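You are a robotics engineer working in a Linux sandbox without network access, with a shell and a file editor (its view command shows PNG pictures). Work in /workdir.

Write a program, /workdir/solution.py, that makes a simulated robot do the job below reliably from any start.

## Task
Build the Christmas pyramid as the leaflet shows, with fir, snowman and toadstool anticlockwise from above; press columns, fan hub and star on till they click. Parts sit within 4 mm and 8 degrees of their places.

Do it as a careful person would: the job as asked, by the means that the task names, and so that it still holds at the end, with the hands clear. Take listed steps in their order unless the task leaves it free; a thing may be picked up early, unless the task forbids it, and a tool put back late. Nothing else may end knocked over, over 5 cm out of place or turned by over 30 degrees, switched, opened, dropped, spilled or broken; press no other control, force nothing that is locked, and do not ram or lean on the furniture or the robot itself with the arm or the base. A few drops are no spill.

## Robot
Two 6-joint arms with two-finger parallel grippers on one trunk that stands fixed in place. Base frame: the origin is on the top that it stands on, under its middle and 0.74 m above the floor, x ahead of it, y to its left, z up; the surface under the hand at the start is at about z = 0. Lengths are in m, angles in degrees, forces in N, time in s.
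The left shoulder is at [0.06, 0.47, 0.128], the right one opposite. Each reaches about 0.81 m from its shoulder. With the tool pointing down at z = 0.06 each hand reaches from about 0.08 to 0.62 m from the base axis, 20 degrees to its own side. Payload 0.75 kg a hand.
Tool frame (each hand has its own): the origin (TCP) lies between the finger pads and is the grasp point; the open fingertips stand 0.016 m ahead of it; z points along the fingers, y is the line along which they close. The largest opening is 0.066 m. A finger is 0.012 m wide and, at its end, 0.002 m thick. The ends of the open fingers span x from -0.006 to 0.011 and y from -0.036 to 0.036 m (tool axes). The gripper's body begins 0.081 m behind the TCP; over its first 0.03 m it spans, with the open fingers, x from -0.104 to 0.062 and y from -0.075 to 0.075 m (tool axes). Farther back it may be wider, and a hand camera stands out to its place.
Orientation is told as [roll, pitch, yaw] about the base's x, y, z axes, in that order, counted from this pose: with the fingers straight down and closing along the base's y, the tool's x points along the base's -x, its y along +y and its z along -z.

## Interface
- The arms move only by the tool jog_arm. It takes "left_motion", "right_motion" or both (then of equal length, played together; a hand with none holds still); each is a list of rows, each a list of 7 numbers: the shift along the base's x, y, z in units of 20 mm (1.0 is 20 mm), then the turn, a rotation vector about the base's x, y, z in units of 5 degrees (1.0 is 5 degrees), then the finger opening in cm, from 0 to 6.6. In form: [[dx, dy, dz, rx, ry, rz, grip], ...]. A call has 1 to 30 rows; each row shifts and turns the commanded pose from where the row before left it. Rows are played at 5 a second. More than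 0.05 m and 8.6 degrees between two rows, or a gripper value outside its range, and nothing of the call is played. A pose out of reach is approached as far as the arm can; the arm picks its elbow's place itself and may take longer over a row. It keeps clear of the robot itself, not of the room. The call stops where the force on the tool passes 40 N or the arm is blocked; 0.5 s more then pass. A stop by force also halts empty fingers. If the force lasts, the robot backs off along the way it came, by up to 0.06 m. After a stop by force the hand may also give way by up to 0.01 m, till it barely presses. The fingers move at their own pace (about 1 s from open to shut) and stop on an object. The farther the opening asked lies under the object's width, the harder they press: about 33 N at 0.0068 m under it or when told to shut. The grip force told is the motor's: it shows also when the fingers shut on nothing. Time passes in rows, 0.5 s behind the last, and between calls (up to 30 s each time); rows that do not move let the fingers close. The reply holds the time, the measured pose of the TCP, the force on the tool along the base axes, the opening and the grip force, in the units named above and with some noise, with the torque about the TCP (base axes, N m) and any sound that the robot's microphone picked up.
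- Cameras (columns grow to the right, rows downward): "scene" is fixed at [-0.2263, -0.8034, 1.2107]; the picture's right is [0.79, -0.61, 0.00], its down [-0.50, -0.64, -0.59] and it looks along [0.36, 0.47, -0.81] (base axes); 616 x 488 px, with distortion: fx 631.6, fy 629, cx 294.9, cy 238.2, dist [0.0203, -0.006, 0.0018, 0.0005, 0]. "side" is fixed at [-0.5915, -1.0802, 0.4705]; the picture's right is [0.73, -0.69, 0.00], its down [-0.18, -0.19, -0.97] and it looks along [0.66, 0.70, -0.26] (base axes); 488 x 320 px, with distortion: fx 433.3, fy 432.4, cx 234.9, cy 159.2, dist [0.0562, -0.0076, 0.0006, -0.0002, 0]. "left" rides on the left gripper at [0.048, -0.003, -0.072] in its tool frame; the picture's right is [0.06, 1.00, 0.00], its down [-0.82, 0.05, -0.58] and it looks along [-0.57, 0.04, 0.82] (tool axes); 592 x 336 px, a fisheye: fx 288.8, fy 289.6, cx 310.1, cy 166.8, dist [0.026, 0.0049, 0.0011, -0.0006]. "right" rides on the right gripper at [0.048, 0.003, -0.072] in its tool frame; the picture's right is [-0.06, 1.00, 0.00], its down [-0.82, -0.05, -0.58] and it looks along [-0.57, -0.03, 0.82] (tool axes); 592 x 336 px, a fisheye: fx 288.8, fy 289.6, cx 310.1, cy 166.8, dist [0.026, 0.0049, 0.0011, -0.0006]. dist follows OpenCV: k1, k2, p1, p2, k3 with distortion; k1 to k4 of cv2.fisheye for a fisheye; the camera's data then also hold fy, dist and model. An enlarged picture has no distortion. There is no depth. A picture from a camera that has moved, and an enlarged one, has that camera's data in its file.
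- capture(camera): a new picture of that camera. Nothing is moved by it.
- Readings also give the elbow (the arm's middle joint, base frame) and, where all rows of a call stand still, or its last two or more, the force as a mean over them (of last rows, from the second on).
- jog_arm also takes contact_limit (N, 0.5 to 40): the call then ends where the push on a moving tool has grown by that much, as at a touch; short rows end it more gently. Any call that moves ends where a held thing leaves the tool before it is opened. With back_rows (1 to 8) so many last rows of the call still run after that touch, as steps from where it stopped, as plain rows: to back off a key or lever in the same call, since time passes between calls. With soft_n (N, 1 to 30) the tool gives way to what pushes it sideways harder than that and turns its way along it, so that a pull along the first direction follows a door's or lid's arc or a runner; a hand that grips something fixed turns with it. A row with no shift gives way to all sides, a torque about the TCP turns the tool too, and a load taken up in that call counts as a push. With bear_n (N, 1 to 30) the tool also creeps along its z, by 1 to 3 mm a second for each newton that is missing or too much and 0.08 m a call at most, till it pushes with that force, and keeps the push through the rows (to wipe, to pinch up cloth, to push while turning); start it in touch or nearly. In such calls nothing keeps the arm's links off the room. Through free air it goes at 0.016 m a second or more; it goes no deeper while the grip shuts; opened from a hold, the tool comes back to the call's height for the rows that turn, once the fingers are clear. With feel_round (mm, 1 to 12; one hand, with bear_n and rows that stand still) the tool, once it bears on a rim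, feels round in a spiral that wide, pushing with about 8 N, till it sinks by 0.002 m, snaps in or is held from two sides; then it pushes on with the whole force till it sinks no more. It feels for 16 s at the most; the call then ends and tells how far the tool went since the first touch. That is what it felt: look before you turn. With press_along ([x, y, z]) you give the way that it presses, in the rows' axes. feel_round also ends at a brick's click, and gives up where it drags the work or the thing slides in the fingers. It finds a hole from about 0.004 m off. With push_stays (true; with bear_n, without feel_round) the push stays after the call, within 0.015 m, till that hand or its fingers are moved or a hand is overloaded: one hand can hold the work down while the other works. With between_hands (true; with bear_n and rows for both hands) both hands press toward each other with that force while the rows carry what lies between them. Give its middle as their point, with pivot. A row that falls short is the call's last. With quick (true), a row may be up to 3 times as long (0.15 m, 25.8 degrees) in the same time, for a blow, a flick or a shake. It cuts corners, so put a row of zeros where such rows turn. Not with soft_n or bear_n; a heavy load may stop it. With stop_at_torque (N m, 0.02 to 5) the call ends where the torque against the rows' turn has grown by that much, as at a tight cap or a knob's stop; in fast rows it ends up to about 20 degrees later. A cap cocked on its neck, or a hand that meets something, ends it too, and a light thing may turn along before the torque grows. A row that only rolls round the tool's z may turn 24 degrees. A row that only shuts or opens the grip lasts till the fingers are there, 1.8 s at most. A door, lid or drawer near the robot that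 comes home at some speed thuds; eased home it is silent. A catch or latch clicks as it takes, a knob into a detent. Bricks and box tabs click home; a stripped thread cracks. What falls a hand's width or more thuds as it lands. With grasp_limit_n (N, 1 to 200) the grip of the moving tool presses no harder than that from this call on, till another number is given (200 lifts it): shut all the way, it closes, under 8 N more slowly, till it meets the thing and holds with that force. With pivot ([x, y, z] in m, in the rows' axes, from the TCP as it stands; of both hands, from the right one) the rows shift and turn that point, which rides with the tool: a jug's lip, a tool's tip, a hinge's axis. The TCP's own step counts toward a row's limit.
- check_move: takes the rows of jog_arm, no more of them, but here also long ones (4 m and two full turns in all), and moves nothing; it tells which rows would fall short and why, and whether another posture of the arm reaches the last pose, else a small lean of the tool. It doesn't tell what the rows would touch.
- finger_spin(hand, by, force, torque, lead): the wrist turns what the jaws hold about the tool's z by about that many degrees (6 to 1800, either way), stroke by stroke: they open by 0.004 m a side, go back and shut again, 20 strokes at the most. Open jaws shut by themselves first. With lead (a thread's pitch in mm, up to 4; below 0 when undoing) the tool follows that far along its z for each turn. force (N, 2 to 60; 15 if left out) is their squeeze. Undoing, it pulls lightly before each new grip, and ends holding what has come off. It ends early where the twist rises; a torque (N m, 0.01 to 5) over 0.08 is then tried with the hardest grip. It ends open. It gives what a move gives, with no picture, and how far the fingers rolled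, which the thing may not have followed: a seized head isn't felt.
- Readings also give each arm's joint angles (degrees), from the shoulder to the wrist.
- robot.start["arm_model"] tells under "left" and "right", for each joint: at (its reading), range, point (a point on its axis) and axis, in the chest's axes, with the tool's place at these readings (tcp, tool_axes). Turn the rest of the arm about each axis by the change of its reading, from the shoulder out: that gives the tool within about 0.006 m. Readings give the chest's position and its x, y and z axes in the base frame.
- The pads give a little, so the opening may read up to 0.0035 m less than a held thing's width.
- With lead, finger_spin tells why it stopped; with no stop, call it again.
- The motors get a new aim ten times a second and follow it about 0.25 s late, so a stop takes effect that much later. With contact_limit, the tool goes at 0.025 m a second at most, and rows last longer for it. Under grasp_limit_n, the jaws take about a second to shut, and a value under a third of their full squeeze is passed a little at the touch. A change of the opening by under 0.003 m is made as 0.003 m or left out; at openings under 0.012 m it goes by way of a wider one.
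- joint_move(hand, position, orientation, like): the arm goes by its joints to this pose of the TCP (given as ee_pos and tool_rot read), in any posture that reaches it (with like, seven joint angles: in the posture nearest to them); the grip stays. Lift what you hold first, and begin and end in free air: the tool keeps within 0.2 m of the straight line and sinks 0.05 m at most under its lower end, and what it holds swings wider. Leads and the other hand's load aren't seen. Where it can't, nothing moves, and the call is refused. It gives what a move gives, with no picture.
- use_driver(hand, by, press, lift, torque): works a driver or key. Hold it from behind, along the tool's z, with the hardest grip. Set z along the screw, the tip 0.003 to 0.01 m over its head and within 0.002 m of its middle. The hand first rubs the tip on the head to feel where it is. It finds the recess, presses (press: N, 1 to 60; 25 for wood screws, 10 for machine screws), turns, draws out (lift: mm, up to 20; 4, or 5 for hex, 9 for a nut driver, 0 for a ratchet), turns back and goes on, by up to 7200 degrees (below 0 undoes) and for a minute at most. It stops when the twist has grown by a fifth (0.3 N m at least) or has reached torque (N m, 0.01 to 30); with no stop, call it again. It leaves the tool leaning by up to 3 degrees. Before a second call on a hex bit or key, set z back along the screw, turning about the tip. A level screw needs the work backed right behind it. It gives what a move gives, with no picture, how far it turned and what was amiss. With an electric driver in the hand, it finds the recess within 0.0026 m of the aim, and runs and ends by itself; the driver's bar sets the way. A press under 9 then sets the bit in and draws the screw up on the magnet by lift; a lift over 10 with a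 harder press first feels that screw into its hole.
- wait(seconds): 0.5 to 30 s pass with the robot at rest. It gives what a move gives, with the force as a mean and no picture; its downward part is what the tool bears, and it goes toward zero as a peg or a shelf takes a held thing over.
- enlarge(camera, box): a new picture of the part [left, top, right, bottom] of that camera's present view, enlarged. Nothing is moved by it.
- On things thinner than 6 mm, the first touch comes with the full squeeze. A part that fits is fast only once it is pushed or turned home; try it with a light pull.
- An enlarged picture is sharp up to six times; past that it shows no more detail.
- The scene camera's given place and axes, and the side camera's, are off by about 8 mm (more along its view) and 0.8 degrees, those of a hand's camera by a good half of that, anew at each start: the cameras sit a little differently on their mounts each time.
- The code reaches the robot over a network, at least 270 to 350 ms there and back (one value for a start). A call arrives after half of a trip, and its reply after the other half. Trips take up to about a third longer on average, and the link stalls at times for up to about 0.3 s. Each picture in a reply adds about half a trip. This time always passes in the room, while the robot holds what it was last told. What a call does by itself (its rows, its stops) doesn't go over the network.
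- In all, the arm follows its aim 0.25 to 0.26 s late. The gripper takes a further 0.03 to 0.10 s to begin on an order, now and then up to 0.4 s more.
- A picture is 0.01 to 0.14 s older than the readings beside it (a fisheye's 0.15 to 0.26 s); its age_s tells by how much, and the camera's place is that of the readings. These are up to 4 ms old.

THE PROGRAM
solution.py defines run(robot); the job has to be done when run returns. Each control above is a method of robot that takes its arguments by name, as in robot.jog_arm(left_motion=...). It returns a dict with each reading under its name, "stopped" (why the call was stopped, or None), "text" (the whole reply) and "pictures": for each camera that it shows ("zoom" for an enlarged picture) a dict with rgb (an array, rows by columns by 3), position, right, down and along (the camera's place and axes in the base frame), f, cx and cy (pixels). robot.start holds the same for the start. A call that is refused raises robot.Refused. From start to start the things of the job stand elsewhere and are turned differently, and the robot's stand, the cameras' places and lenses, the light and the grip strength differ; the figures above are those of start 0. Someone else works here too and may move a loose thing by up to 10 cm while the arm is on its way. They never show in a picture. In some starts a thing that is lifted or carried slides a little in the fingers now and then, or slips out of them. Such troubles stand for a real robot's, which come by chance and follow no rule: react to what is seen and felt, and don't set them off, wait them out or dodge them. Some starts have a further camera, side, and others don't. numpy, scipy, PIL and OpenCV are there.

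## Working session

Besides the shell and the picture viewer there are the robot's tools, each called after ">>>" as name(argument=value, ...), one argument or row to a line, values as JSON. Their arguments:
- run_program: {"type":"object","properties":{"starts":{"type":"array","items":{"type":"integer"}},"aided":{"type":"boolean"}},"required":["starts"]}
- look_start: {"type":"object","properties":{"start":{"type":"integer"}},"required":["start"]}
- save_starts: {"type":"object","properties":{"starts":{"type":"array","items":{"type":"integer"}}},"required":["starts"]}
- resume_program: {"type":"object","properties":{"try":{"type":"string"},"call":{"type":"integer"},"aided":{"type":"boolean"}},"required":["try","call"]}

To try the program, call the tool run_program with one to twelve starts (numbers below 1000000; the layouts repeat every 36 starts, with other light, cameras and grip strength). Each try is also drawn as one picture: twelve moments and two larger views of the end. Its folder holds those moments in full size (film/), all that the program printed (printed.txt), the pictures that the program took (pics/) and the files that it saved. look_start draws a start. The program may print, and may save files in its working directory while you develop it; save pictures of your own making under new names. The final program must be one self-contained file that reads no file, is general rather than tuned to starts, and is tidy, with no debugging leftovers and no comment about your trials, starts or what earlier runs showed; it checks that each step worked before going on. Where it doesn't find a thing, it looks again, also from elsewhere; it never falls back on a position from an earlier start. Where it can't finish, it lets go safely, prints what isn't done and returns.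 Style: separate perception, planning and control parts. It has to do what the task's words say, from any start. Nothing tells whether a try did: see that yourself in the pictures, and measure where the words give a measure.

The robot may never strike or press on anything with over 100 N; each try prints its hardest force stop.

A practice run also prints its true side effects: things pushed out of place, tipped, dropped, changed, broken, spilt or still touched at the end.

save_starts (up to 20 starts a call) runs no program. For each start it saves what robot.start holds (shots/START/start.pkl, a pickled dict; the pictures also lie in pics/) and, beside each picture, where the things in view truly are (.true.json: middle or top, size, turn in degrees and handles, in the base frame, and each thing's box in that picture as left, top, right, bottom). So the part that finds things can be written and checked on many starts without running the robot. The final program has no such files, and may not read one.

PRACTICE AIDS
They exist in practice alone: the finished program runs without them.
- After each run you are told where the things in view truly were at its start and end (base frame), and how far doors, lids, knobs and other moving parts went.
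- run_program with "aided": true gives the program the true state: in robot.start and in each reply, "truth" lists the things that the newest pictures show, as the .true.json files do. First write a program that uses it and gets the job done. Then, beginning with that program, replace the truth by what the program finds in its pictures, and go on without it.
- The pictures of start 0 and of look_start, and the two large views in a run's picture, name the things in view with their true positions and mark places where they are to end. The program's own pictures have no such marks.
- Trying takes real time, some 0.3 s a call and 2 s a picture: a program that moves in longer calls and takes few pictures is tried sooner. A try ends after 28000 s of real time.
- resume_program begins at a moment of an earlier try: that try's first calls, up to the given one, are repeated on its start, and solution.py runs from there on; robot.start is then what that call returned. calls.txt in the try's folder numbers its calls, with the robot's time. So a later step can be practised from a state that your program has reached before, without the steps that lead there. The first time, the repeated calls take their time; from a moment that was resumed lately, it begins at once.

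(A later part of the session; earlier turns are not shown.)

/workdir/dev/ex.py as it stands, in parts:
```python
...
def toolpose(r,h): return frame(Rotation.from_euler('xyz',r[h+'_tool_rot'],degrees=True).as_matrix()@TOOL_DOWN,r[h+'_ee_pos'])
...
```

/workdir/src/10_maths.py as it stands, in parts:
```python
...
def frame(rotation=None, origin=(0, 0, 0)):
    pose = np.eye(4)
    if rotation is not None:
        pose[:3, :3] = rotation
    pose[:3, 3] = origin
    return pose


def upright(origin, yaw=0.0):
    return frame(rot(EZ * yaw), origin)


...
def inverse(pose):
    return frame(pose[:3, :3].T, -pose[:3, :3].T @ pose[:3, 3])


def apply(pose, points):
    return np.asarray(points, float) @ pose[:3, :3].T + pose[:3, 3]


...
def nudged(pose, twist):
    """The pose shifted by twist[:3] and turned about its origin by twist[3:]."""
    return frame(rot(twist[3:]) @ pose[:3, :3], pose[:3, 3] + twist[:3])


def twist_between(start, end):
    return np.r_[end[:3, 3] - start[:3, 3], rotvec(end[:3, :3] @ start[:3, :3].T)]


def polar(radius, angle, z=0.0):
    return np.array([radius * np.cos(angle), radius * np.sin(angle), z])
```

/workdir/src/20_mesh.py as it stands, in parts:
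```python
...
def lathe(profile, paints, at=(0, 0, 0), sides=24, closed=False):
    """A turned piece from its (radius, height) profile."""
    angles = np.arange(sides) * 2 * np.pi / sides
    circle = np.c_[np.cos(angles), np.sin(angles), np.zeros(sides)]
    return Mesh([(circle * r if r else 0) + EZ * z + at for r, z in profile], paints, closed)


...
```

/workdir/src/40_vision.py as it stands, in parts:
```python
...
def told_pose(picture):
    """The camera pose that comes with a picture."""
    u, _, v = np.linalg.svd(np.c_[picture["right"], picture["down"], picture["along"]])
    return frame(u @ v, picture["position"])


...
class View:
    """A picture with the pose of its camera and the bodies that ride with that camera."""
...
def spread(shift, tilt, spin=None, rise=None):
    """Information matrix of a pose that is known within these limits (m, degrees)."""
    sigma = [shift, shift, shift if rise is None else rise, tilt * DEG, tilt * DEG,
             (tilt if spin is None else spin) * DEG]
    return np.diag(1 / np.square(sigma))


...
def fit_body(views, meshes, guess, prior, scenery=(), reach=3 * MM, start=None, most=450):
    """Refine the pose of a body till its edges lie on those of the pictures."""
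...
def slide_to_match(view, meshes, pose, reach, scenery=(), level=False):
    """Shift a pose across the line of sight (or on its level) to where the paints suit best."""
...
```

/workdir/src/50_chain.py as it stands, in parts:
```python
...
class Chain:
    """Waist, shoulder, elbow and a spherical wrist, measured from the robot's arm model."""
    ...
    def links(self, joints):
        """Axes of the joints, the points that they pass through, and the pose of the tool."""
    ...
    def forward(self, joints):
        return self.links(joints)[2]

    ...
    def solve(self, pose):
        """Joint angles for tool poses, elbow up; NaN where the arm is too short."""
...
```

View /tmp/a.png

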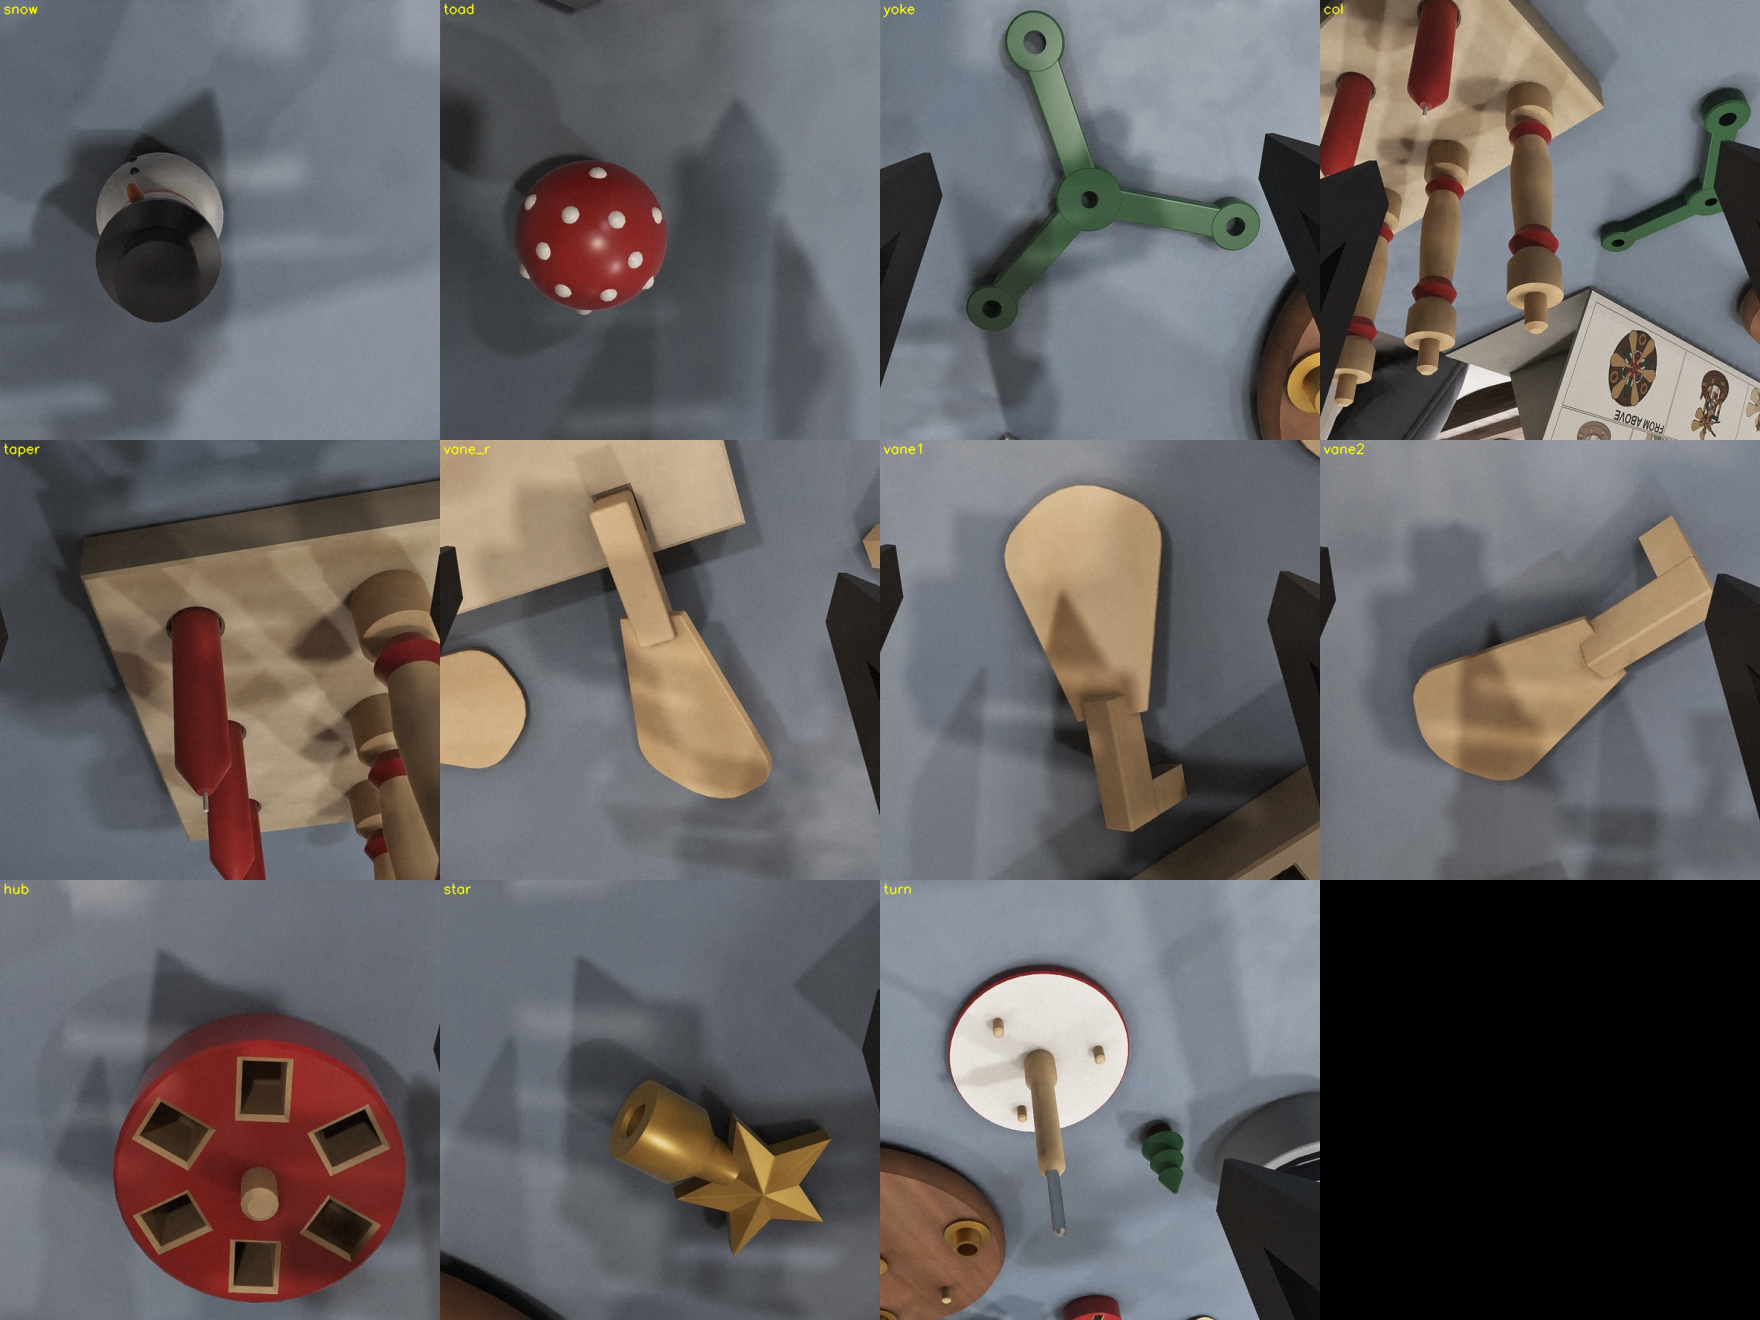

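View /tmp/b.png

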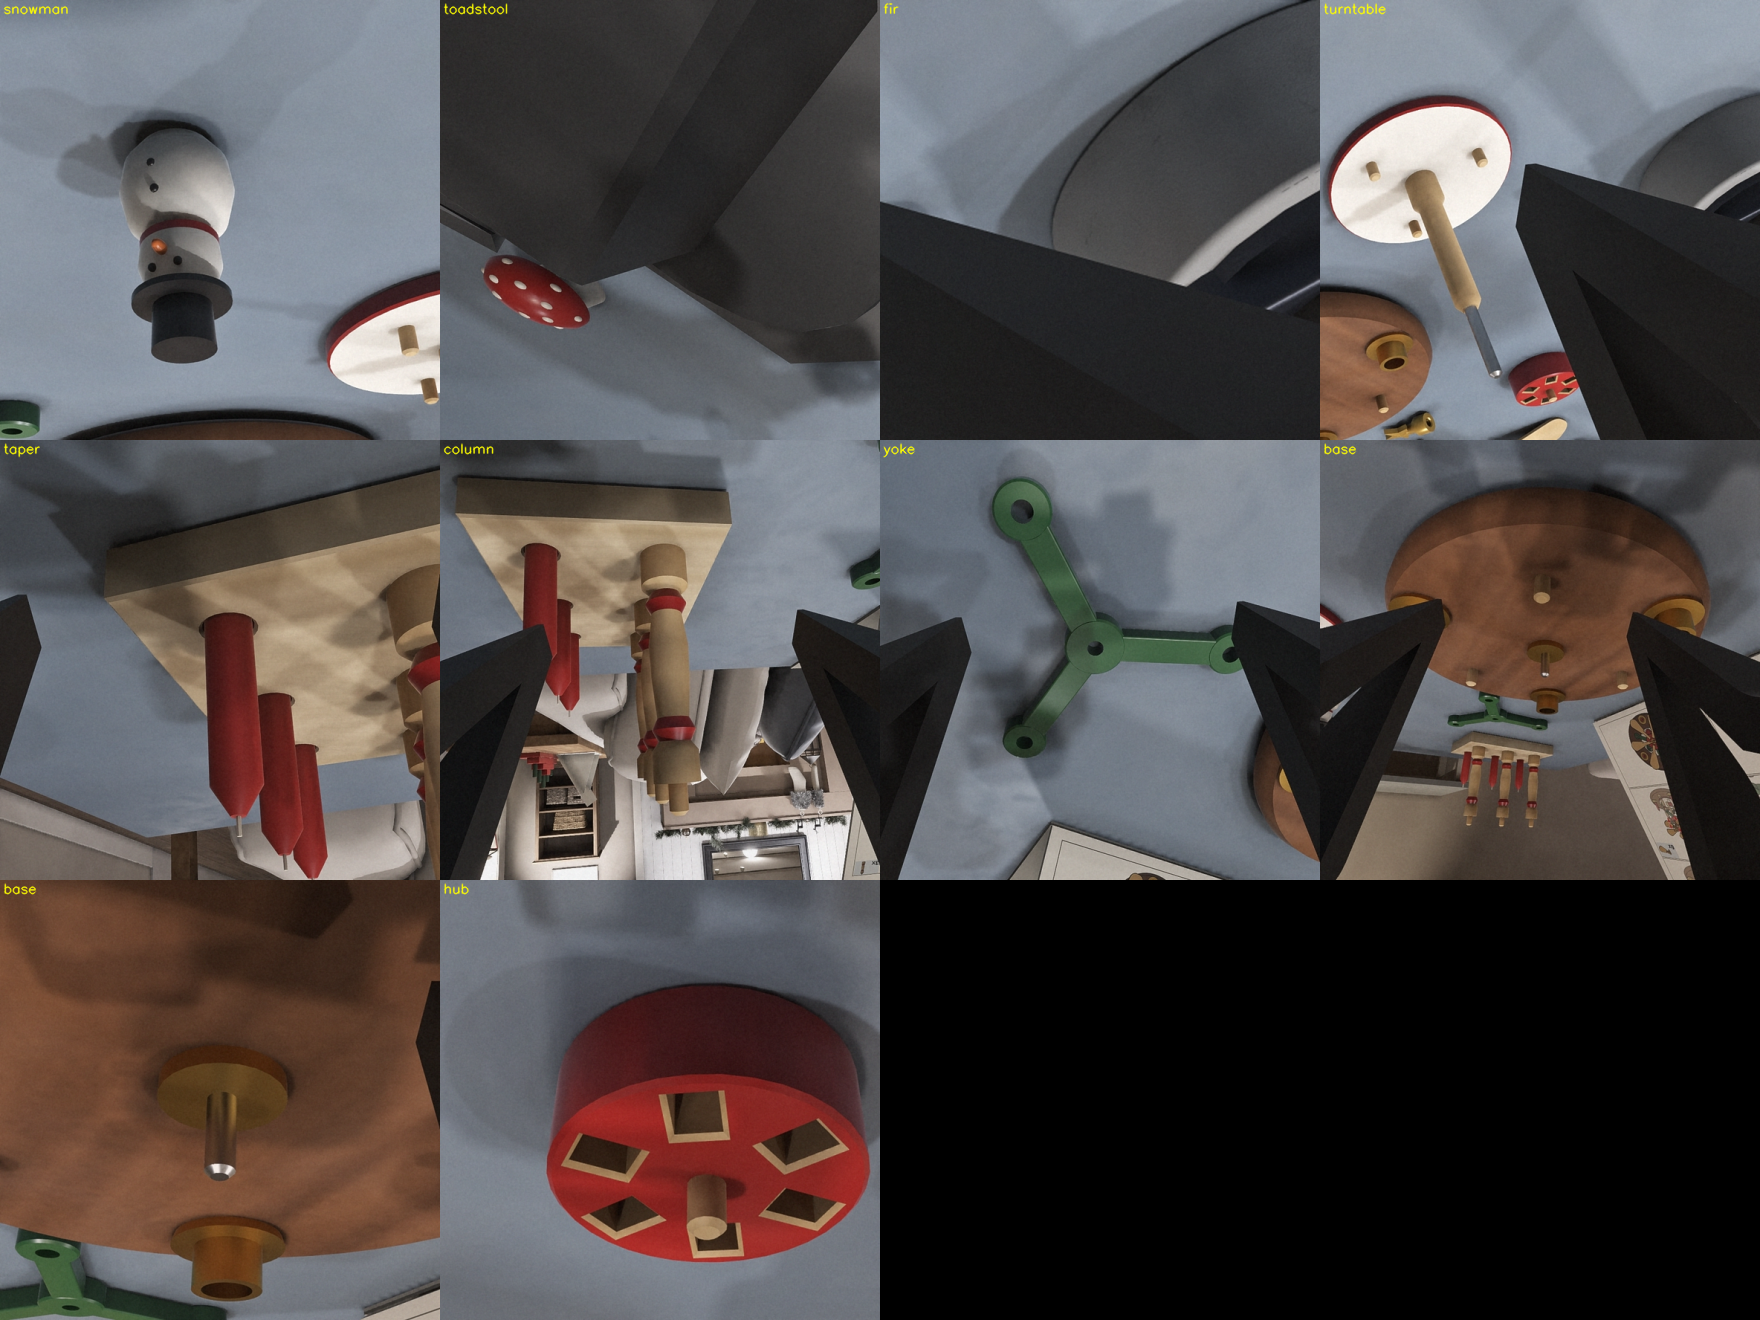

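```bash
cd /workdir/dev; cat > c1.py <<'E'
from ex import *
def base_model():
    h=24.3
    ms=[lathe([(0,0),(100,0),(105,7),(105,14.7),(100.26,h),(0,h)],BROWN,sides=64)]
    ms.append(lathe([(0,h),(12.9,h),(12.9,28.1),(0,28.1)],GOLD))
    ms.append(lathe([(0,28.1),(2.5,28.1),(2.5,44),(1.6,45),(0,45)],STEEL,sides=16))
    for k in range(3):
        a=k*120*DEG
        ms.append(lathe([(0,h),(3.9,h),(3.9,35.8),(3,36.8),(0,36.8)],WOOD,at=polar(68.5,a),sides=16))
        ms.append(lathe([(0,h),(16.9,h),(16.9,27.2),(10.1,27.2),(10.1,40),(7.04,40),(7.04,27.2),(0,27.2)],[GOLD]*5+[HOLLOW]*2,at=polar(83.41,a+60*DEG)))
    return ms
if __name__=='__main__':
    L=pickle.load(open('/workdir/runs/008_start0/log.pkl','rb')); ms=base_model(); out=[]
    for e in L:
        if e['name'] not in('cal','hyst','base'): continue
        pic=e['zoom']; v=View(pic,told_pose(pic)); G=upright([.318,-.042,0],0); S,sc=slide_to_match(v,ms,G,0.05)
        f=fit_body([v],ms,G,spread(0.03,5,20),reach=8*MM,start=S); f=fit_body([v],ms,G,spread(0.03,5,20),reach=3*MM,start=f.pose)
        r=e['r']; h=e['hand']
        out.append(dict(name=e['name'],h=h,q=np.array(r[h+'_joint angles']),tool=toolpose(r,h),cam=v.pose,fit=f.pose,info=f.information,quality=f.quality,cmd=e['cmd'],j=e.get('j'),k=e.get('k'),force=r[h+'_ft_force']))
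        if e['name']!='hyst': print(e['name'],h,round(f.quality,2),f.count,np.round(twist_between(G,f.pose)*[1e3,1e3,1e3,57,57,57],1),np.delete(out[-1]['q'],2), np.round(np.sqrt(np.diag(np.linalg.inv(f.information)))*[1e3,1e3,1e3,57,57,57],2))
    pickle.dump(out,open('/workdir/dev/cal008.pkl','wb'))
E
python c1.py
```

```text
base left 0.53 567 [ 2.7 -2.1 -8.3  1.1  0.1  1.3] [ 63.8  12.7 106.3  -0.7  35.7   1.2] [0.1  0.12 0.12 0.08 0.1  0.11]
base left 0.73 468 [ 1.6 -2.6 -7.8  1.1  0.   1.5] [63.7 25.4 91.8 -0.1 40.7  0.3] [0.2  0.34 0.24 0.08 0.08 0.06]
cal left 0.75 597 [ 5.6  5.4 -8.9  1.5  0.3  1.9] [65.5 34.1 50.6  4.9 86.8 82.7] [0.07 0.07 0.16 0.13 0.15 0.06]
cal left 0.73 537 [ 1.   2.1 -9.1  0.7 -1.2  1.9] [ 66.1  39.5  44.9 -11.7  91.6 -81.1] [0.07 0.06 0.15 0.16 0.14 0.06]
cal left 0.83 582 [ 5.1  0.8 -8.8  1.  -0.3  1.8] [ 62.3   0.   99.1  -2.7  61.1 -23.5] [0.08 0.14 0.16 0.09 0.1  0.08]
cal left 0.9 602 [ 8.8  4.2 -6.   1.  -1.4  2.2] [ 75.4  45.9  16.5 -16.  123.7   2.6] [0.1  0.07 0.18 0.12 0.14 0.06]
cal left 0.84 606 [ 6.4  0.9 -6.9  0.1 -1.4  1.7] [ 75.9  25.1  61.8 -26.5  90.2 -51.2] [0.07 0.07 0.16 0.13 0.14 0.06]
cal left 0.77 577 [  0.8   0.8 -10.2   1.4   0.    1.9] [ 44.8  12.3  77.3  15.   78.  -73.2] [0.08 0.16 0.19 0.09 0.09 0.06]
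cal left 0.79 599 [ 0.2  1.2 -9.6  0.3 -0.1  1.5] [  60.4   10.2   83.8   -5.5   59.3 -112.9] [0.06 0.09 0.18 0.14 0.13 0.06]
cal left 0.84 583 [ 8.   1.6 -6.8  0.8 -0.7  1.8] [ 73.6   5.6  92.5 -13.2  68.6  14.5] [0.11 0.11 0.15 0.09 0.1  0.08]
cal left 0.91 597 [ 9.7  3.7 -6.4  0.9 -1.4  2. ] [ 74.8  26.   54.6 -15.3 102.7   0.1] [0.1  0.08 0.17 0.11 0.13 0.07]
cal left 0.84 605 [ 5.7  7.7 -9.2  1.8  0.2  2. ] [64.6 26.3 47.1  9.4 98.7 68.3] [0.09 0.08 0.2  0.13 0.15 0.06]
cal left 0.86 600 [ 4.2  1.1 -8.8  0.8 -0.9  2.2] [ 58.2  30.6  38.5  -7.6 102.7 -83.8] [0.07 0.1  0.2  0.14 0.13 0.05]
cal left 0.84 599 [  6.4   5.9 -10.5   2.1  -0.4   1.9] [58.3 20.3 61.  11.  97.8 16.4] [0.07 0.11 0.2  0.12 0.13 0.07]
cal left 0.82 584 [ 5.4  0.6 -8.2  0.9 -0.6  1.8] [ 67.   10.8  86.2  -8.6  68.2 -14.7] [0.08 0.1  0.15 0.1  0.11 0.08]
cal left 0.93 601 [ 8.7  1.9 -6.4  0.7 -1.2  2. ] [ 74.1  21.1  58.4 -16.4  97.  -15.1] [0.09 0.08 0.17 0.12 0.13 0.07]
cal left 0.84 588 [  2.6   2.  -10.2   2.1  -0.3   1.9] [ 50.9  22.7  63.8  15.4  89.1 -20.2] [0.07 0.11 0.18 0.11 0.12 0.06]
cal left 0.85 598 [  5.9   4.8 -10.7   2.2  -0.6   2. ] [ 53.3  28.   46.5  11.5 109.1  -8.5] [0.07 0.12 0.21 0.12 0.13 0.06]
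cal left 0.84 594 [ 7.2  6.5 -6.7  0.8  0.1  1.9] [ 75.3  28.   53.1  -9.1  86.3 107.8] [0.11 0.07 0.19 0.12 0.12 0.06]
cal left 0.83 596 [ 7.5  7.3 -7.1  1.2 -0.1  2. ] [75.3 28.1 49.5 -3.1 94.3 83.4] [0.14 0.07 0.22 0.12 0.12 0.06]
cal left 0.84 605 [ 5.3  3.1 -9.   2.  -0.6  2. ] [ 60.8  42.1  30.3   7.  109.9  18. ] [0.06 0.07 0.16 0.14 0.15 0.06]
cal left 0.9 599 [ 8.5  3.9 -6.7  1.2 -1.   2.1] [ 72.7  30.4  47.   -8.4 102.8  20.8] [0.1  0.07 0.17 0.11 0.13 0.06]
cal right 0.68 598 [ 14.  -12.8  -0.2  -2.9  -2.3  -3. ] [58.9 20.3 68.2  7.2 91.8 43.6] [0.07 0.07 0.18 0.15 0.17 0.07]
cal right 0.65 598 [12.9  6.1  6.6  0.3 -4.  -2.1] [ 70.1  20.4  78.4 -28.   80.4 -68.8] [0.07 0.07 0.14 0.16 0.14 0.07]
cal right 0.65 600 [  2.2 -19.2 -13.3  -5.   -0.3  -1.9] [37.7 20.2 72.9 33.3 90.5 53.6] [0.06 0.07 0.18 0.16 0.15 0.07]
cal right 0.65 592 [ 14.7 -15.3 -11.1  -4.2  -1.9  -3. ] [ 40.7  14.6  73.   13.8  96.5 -41.7] [0.07 0.13 0.2  0.11 0.12 0.06]
cal right 0.82 612 [25.1 -0.5  8.2 -0.1 -4.1 -3.8] [ 69.   19.5  54.8 -23.5 108.9 -59.7] [0.07 0.07 0.17 0.15 0.14 0.06]
cal right 0.85 589 [15.9 -3.8  7.6 -1.2 -3.9 -3.2] [ 70.1  32.2  54.2 -12.7 103.   23.5] [0.08 0.06 0.14 0.11 0.14 0.06]
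cal right 0.76 607 [ 18.  -16.    1.9  -2.5  -2.5  -3.8] [ 61.5  18.2  58.8   5.4 102.6  44. ] [0.09 0.07 0.19 0.14 0.16 0.06]
cal right 0.61 601 [ 10.9 -11.4  -3.3  -3.6  -2.5  -3.3] [ 53.6  37.7  44.3  12.7 106.6  46.1] [0.06 0.07 0.15 0.17 0.18 0.08]
cal right 0.8 589 [17.4 -3.2 11.  -0.4 -3.7 -2.8] [ 75.7  18.1  75.  -15.4  89.6  39.1] [0.12 0.07 0.16 0.1  0.11 0.06]
cal right 0.67 577 [15.1 -2.9  7.  -0.8 -2.8 -2.2] [ 70.2   1.3 101.9 -11.6  67.5  21.5] [0.12 0.11 0.16 0.1  0.11 0.08]
cal right 0.69 545 [ 9.7 -5.2 -4.1 -2.7 -2.6 -3. ] [  50.2   24.3   64.6    3.8   88.1 -102.2] [0.08 0.08 0.16 0.13 0.11 0.06]
cal right 0.75 568 [  7.3 -14.3 -12.6  -3.9  -0.8  -2.3] [ 36.2   4.   93.5  20.7  77.8 -62.6] [0.07 0.14 0.17 0.09 0.09 0.06]
cal right 0.75 576 [17.3  0.9 11.8  0.3 -2.6 -2.1] [ 75.2 -17.9 120.  -21.6  61.2   7.5] [0.13 0.15 0.15 0.08 0.08 0.09]
cal right 0.71 576 [14.7 -1.3 10.1 -0.1 -2.8 -2.2] [ 75.9   2.4  99.5 -16.6  68.1  49.1] [0.14 0.09 0.16 0.1  0.1  0.07]
cal right 0.76 559 [10.3 -3.4 -0.1 -1.5 -2.  -2. ] [ 56.8  -4.1 107.4  -2.5  57.1 -45.1] [0.07 0.11 0.14 0.09 0.1  0.07]
cal right 0.75 583 [ 13.9 -10.4  -1.2  -2.   -1.7  -2.4] [ 58.3 -10.2 107.7   4.2  63.8  12.7] [0.1  0.12 0.16 0.1  0.1  0.08]
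cal right 0.62 512 [ 9.  -7.4 -9.2 -4.7 -2.6 -3.1] [ 43.8  44.5  37.2  17.8 113.7 -52.1] [0.09 0.1  0.17 0.12 0.11 0.06]
cal right 0.87 600 [21.7 -5.6  9.3 -0.8 -3.8 -3.4] [ 71.6  16.   68.2 -13.   98.5   5. ] [0.1  0.06 0.16 0.11 0.14 0.06]
cal right 0.69 576 [  7.9  -9.9 -10.1  -3.4  -1.2  -2.4] [ 38.4   6.7  91.   14.7  74.4 -85.6] [0.08 0.14 0.17 0.09 0.09 0.06]
cal right 0.73 582 [15.9 -2.4 11.1 -0.3 -3.4 -2.5] [ 76.   13.1  84.9 -15.6  81.1  46.6] [0.13 0.08 0.16 0.1  0.11 0.07]
cal right 0.74 605 [ 12.2 -13.9   0.1  -3.2  -2.6  -3.5] [ 58.7  37.2  41.2  11.6 111.1  58.8] [0.06 0.07 0.15 0.16 0.17 0.08]
cal right 0.78 595 [ 7.8 -9.4 -2.2 -2.3 -1.3 -2. ] [58.3  7.9 94.5  9.5 63.5 56.9] [0.07 0.07 0.14 0.12 0.13 0.06]
cal right 0.56 542 [ 6.7 -7.4 -5.8 -2.7 -1.7 -2.7] [  45.6   15.5   76.5   10.3   78.  -121.3] [0.09 0.1  0.19 0.14 0.12 0.07]
cal right 0.82 598 [19.1 -2.4  7.5 -1.1 -4.3 -2.7] [ 69.3  22.9  69.2 -14.8  97.6  -6.2] [0.08 0.06 0.14 0.11 0.15 0.06]
```

```bash
cd /workdir/dev; cat > c2.py <<'E'
from ex import *
from scipy.optimize import least_squares
D=pickle.load(open('cal008.pkl','rb')); s0=pickle.load(open('/workdir/shots/0/start.pkl','rb'))
def torques(ch,q):
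    ax,pt,T=ch.links(q)
    coms=[(1,0.8,(pt[1]+pt[2])/2),(2,0.7,(pt[2]+pt[3])/2),(4,0.1,pt[3]),(5,0.75,apply(T,[0.0,0,-0.115]))]
    return np.array([sum(m*9.81*ax[j]@np.cross(c-pt[j],-EZ) for l,m,c in coms if l>=j) for j in range(6)])
for h in ['left','right']:
    ch=Chain(s0['arm_model'][h],np.array([0,0,0.128])); E=[d for d in D if d['h']==h and d['name']!='hyst']
    for d in E:
        d['Q']=ch.solve(d['tool']); d['mount']=inverse(d['tool'])@d['cam']; d['obs']=inverse(d['cam'])@d['fit']; d['tq']=torques(ch,d['Q'])
        d['fr']=np.sign(ch.solve(d['cmd'])-d['Q']); d['lag']=ch.solve(d['cmd'])-d['Q']
        d['W']=np.linalg.cholesky(d['info']).T
    def res(x,use,ret=False):
        out=[];raw=[]
        for d in E:
            dq=x[:6]*DEG
            if 'g' in use: dq=dq+x[18:24]*DEG*d['tq']
            if 'b' in use: dq=dq+x[24:30]*DEG*np.tanh(d['tq']/0.05)
            if 'f' in use: dq=dq+x[30:36]*DEG*d['fr']
            T=ch.forward(d['Q']+dq); T=frame(rot(np.r_[x[36:38],0]*DEG)@T[:3,:3],ch.shoulder+rot(np.r_[x[36:38],0]*DEG)@(T[:3,3]-ch.shoulder)*(1+x[38]/100)) if 't' in use else T
            C=T@nudged(d['mount'],x[6:12]*[MM,MM,MM,DEG,DEG,DEG])
            B=upright([.318+x[12]*MM,-.042+x[13]*MM,x[14]*MM],x[15]*DEG)
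            t=twist_between(d['fit'],d['cam']@inverse(C)@B); out.append(d['W']@t); raw.append(t*[1e3,1e3,1e3,57,57,57])
        if ret: return np.array(raw)
        return np.r_[np.concatenate(out)/2,x/np.r_[[3]*6,[4]*3,[1]*3,.5,.5,1,1,1,1,[2]*6,[1]*6,[1]*6,1,1,1]]
    for use in ['','g','gb','gf','gbf','gbft']:
        r=least_squares(res,np.zeros(39),args=(use,),loss='soft_l1'); x=r.x; raw=res(x,use,True)
        print(h,use,'cost',round(r.cost),'rms',np.round(raw.std(0),2)); print('  off',x[:6].round(2),'mount',x[6:12].round(2),'base',x[12:16].round(2))
        print('  g',x[18:24].round(2),'b',x[24:30].round(2),'f',x[30:36].round(2),'t',x[36:].round(2))
    print(np.round([np.r_[d['tq'],d['lag']/DEG] for d in E],2))
E
python c2.py
```

```text
left  cost 58 rms [0.18 0.25 0.35 0.13 0.08 0.04]
  off [ 0.1  -0.32 -0.43 -0.85 -0.11  1.88] mount [ 4.47  3.38 -5.26  0.5  -0.2   0.15] base [ 0.26 -1.04  2.65 -0.08]
  g [0. 0. 0. 0. 0. 0.] b [0. 0. 0. 0. 0. 0.] f [0. 0. 0. 0. 0. 0.] t [0. 0. 0.]
left g cost 55 rms [0.19 0.27 0.36 0.13 0.06 0.04]
  off [ 0.11 -0.41 -0.83 -0.85 -0.07  1.91] mount [ 4.84  3.32 -5.15  0.49 -0.26  0.12] base [ 0.21 -0.6   2.41 -0.06]
  g [-0.    0.01  0.12  0.09 -0.13  0.  ] b [0. 0. 0. 0. 0. 0.] f [0. 0. 0. 0. 0. 0.] t [0. 0. 0.]
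left gb cost 55 rms [0.2  0.26 0.36 0.13 0.06 0.04]
  off [ 0.11 -0.35 -0.75 -0.85 -0.06  1.91] mount [ 4.83  3.32 -5.37  0.49 -0.26  0.13] base [ 0.21 -0.6   2.63 -0.06]
  g [ 0.    0.01  0.12  0.08 -0.21 -0.  ] b [ 0.   -0.04 -0.08 -0.01  0.01  0.  ] f [0. 0. 0. 0. 0. 0.] t [0. 0. 0.]
left gf cost 46 rms [0.16 0.2  0.31 0.11 0.06 0.06]
  off [ 0.12 -0.38 -0.36 -0.85 -0.13  1.85] mount [ 4.99  3.19 -4.64  0.45 -0.32  0.18] base [ 0.21 -0.59  1.32 -0.06]
  g [-0.    0.01  0.01  0.13 -0.01  0.  ] b [-0. -0.  0. -0. -0. -0.] f [ 0.   -0.03  0.01  0.02  0.02 -0.01] t [0. 0. 0.]
left gbf cost 46 rms [0.16 0.2  0.31 0.11 0.06 0.06]
  off [ 0.12 -0.35 -0.33 -0.86 -0.12  1.85] mount [ 4.99  3.18 -4.62  0.44 -0.32  0.18] base [ 0.21 -0.59  1.3  -0.06]
  g [0.   0.01 0.01 0.15 0.02 0.  ] b [-0.   -0.04 -0.04 -0.   -0.   -0.  ] f [ 0.01 -0.03  0.01  0.02  0.02 -0.  ] t [0. 0. 0.]
left gbft cost 31 rms [0.13 0.17 0.18 0.05 0.08 0.06]
  off [ 0.19  0.08 -0.38 -0.84 -0.15  2.22] mount [ 5.01  2.93 -4.71  0.33 -0.27  0.12] base [-0.21  0.63  1.02 -0.25]
  g [ 0.   -0.01 -0.02  0.15  0.27 -0.  ] b [ 0.    0.01 -0.04  0.01 -0.02  0.  ] f [-0.   -0.01  0.01  0.01  0.02 -0.02] t [-0.33  0.18 -0.38]
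[[ 0.    5.73  3.36 -0.    0.27 -0.   -0.08  0.8  -0.54 -0.31  0.14  0.42]
 [ 0.    6.86  3.38 -0.    0.24  0.    0.14  0.66 -0.89  0.09  0.42  0.02]
 [ 0.    7.77  3.61  0.05  0.09  0.    0.16 -1.01  1.8  -1.16 -1.63  0.41]
 [ 0.    8.09  3.56 -0.13  0.04 -0.   -0.62 -0.89  0.98  1.32 -1.15 -0.37]
 [ 0.    4.84  3.7  -0.02  0.21  0.   -0.05 -0.6  -0.16  0.38  0.13 -0.87]
 [ 0.    7.97  3.05 -0.13 -0.05 -0.   -0.03 -2.93  5.22 -0.55 -2.31 -1.16]
 [ 0.    7.02  3.56 -0.28  0.03  0.   -0.04  0.12  0.73  1.57 -0.96 -1.01]
 [ 0.    5.99  3.67  0.16  0.13 -0.    0.03 -0.74  0.28  0.77  0.03  1.07]
 [ 0.    5.94  3.8  -0.05  0.28 -0.   -0.51 -1.71  1.99  2.2  -2.   -0.64]
 [ 0.    5.34  3.64 -0.13  0.14  0.    0.68 -0.99  0.97 -1.3  -0.73  1.28]
 [ 0.    6.99  3.44 -0.16 -0.03  0.    0.18 -0.26  0.44 -0.6  -0.29  0.68]
 [ 0.    7.04  3.47  0.1   0.09 -0.    1.13 -3.47  4.91 -1.68 -3.84  1.91]
 [ 0.    7.29  3.39 -0.07  0.09  0.   -0.   -1.45  2.71  1.32 -1.99  0.82]
 [ 0.    6.55  3.5   0.12  0.01  0.    0.54 -1.75  2.04 -1.2  -1.02  1.52]
 [ 0.    5.86  3.67 -0.09  0.16 -0.    0.32 -1.    0.73 -0.42 -0.32  1.7 ]
 [ 0.    6.63  3.51 -0.17  0.04 -0.    0.25 -0.24  0.36 -0.38  0.02  0.79]
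 [ 0.    6.84  3.57  0.16  0.05 -0.    0.61  0.25  0.6  -0.57  0.    1.87]
 [ 0.    7.07  3.36  0.11 -0.04 -0.    0.43 -0.63  1.47 -0.55 -0.89  1.3 ]
 [ 0.    7.33  3.62 -0.1   0.14 -0.    0.42 -2.82  5.06 -0.7  -4.6   0.61]
 [ 0.    7.24  3.54 -0.03  0.09 -0.    0.56 -2.57  3.84 -1.44 -3.72  1.69]
 [ 0.    8.03  3.34  0.07 -0.02 -0.    0.95 -1.21  2.71 -1.41 -1.64  1.79]
 [ 0.    7.33  3.44 -0.09 -0.    0.    0.79 -2.61  2.96 -1.18 -1.77  0.73]]
right  cost 36 rms [0.17 0.14 0.28 0.08 0.17 0.04]
  off [-1.39 -0.06  0.03  3.76 -0.08 -4.15] mount [ 2.57  0.15  1.75 -0.14 -0.21 -0.18] base [ 0.32  1.31 -0.76 -0.13]
  g [0. 0. 0. 0. 0. 0.] b [0. 0. 0. 0. 0. 0.] f [0. 0. 0. 0. 0. 0.] t [0. 0. 0.]
right g cost 34 rms [0.16 0.13 0.28 0.06 0.15 0.04]
  off [-1.39 -0.01  0.16  3.77 -0.07 -4.13] mount [ 2.62  0.16  0.68 -0.15 -0.22 -0.18] base [ 0.32  1.23  0.24 -0.15]
  g [-0.   -0.   -0.04 -0.27 -0.25  0.  ] b [0. 0. 0. 0. 0. 0.] f [0. 0. 0. 0. 0. 0.] t [0. 0. 0.]
right gb cost 33 rms [0.15 0.13 0.28 0.06 0.15 0.04]
  off [-1.4  -0.02  0.19  3.76 -0.07 -4.11] mount [ 2.61  0.2   0.66 -0.15 -0.22 -0.18] base [ 0.32  1.22  0.24 -0.17]
  g [ 0.   -0.   -0.05 -0.24 -0.15 -0.  ] b [ 0.   -0.    0.02 -0.01 -0.01  0.  ] f [0. 0. 0. 0. 0. 0.] t [0. 0. 0.]
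right gf cost 33 rms [0.16 0.13 0.28 0.07 0.15 0.04]
  off [-1.39 -0.01  0.21  3.76 -0.07 -4.11] mount [ 2.62  0.17  0.72 -0.15 -0.22 -0.19] base [ 0.32  1.25  0.21 -0.16]
  g [ 0.   -0.   -0.06 -0.28 -0.23  0.  ] b [ 0. -0.  0. -0.  0. -0.] f [ 0.    0.    0.   -0.    0.   -0.01] t [0. 0. 0.]
right gbf cost 33 rms [0.15 0.13 0.28 0.07 0.15 0.04]
  off [-1.39 -0.01  0.17  3.76 -0.07 -4.1 ] mount [ 2.61  0.22  0.67 -0.14 -0.22 -0.18] base [ 0.32  1.25  0.25 -0.17]
  g [-0.   -0.   -0.05 -0.24 -0.17  0.  ] b [ 0.   -0.    0.02 -0.01 -0.01  0.  ] f [ 0.    0.    0.   -0.    0.   -0.01] t [0. 0. 0.]
right gbft cost 26 rms [0.13 0.12 0.2  0.07 0.13 0.03]
  off [-1.42  0.25  0.41  3.77 -0.13 -3.99] mount [ 2.7   0.16  0.23 -0.19 -0.19 -0.2 ] base [-0.13 -0.19  0.33 -0.28]
  g [ 0.   -0.02 -0.14 -0.17 -0.    0.  ] b [-0.    0.03  0.05 -0.01 -0.01 -0.  ] f [-0.    0.01  0.   -0.01  0.   -0.  ] t [ 0.08 -0.17 -0.43]
[[ 0.    6.59  3.53 -0.08 -0.    0.   -0.55 -0.56  0.44  0.39 -0.31 -0.45]
 [ 0.    6.58  3.51  0.28 -0.   -0.    0.79 -1.52  2.83 -1.7  -1.95  1.09]
 [ 0.    6.54  3.49 -0.34 -0.04  0.   -0.78 -0.98  0.44  0.86  0.12 -1.28]
 [ 0.    6.03  3.48 -0.15 -0.04  0.    0.62 -2.17  1.25 -1.04 -1.   -0.76]
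 [ 0.    6.34  3.35  0.23 -0.02  0.    0.67 -1.83  2.88 -1.2  -1.91  0.61]
 [ 0.    7.44  3.42  0.13 -0.1   0.    0.29 -0.18  0.33  0.19 -0.12  0.54]
 [ 0.    6.32  3.45 -0.06  0.01  0.   -0.42 -1.98  1.58  0.21 -0.27 -0.11]
 [ 0.    7.82  3.4  -0.13 -0.09  0.   -0.46 -0.66  0.73  0.57 -0.04 -0.38]
 [ 0.    6.36  3.5   0.17 -0.03  0.    0.27 -1.54  0.98 -0.05 -0.15 -0.22]
 [ 0.    4.8   3.54  0.11  0.1  -0.   -0.19 -1.11  0.76 -0.09 -0.26 -0.07]
 [ 0.    6.97  3.56 -0.04  0.03 -0.   -0.22 -1.8   2.65 -0.54 -3.   -0.65]
 [ 0.    5.1   3.56 -0.21  0.04  0.   -0.13 -1.69  1.41 -0.74 -1.55  0.04]
 [ 0.    2.96  3.64  0.2   0.16 -0.    1.01 -0.54  0.93 -1.47 -0.01  1.91]
 [ 0.    4.94  3.57  0.16  0.1  -0.    0.19  0.12 -0.46  0.14  0.31  0.08]
 [ 0.    4.37  3.65  0.02  0.21  0.    0.   -1.53  1.63 -1.31 -1.66  0.65]
 [ 0.    3.81  3.7  -0.04  0.2   0.    0.46 -0.85  0.47 -0.49  0.17  0.37]
 [ 0.    8.16  3.33 -0.17 -0.15 -0.   -0.01 -2.47  3.75 -1.16 -2.49 -1.64]
 [ 0.    6.16  3.48  0.14 -0.03 -0.    0.67 -1.8   1.48 -0.83 -0.16  0.75]
 [ 0.    5.38  3.59 -0.15  0.08  0.   -0.12 -2.13  2.06 -0.57 -2.25 -0.79]
 [ 0.    5.92  3.51  0.16  0.01  0.    0.32 -0.1  -0.18  0.02  0.34  0.22]
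 [ 0.    7.73  3.35 -0.11 -0.1   0.   -0.56 -0.92  1.29  0.73 -0.59 -0.34]
 [ 0.    5.52  3.6  -0.09  0.15  0.   -0.66 -1.37  0.92  0.48 -0.32 -1.22]
 [ 0.    6.27  3.64 -0.11  0.11 -0.   -0.29 -1.81  2.53 -0.08 -3.18 -0.88]
 [ 0.    6.71  3.43  0.16 -0.1  -0.    0.67 -0.71  1.08 -0.96 -0.65  0.72]]
```

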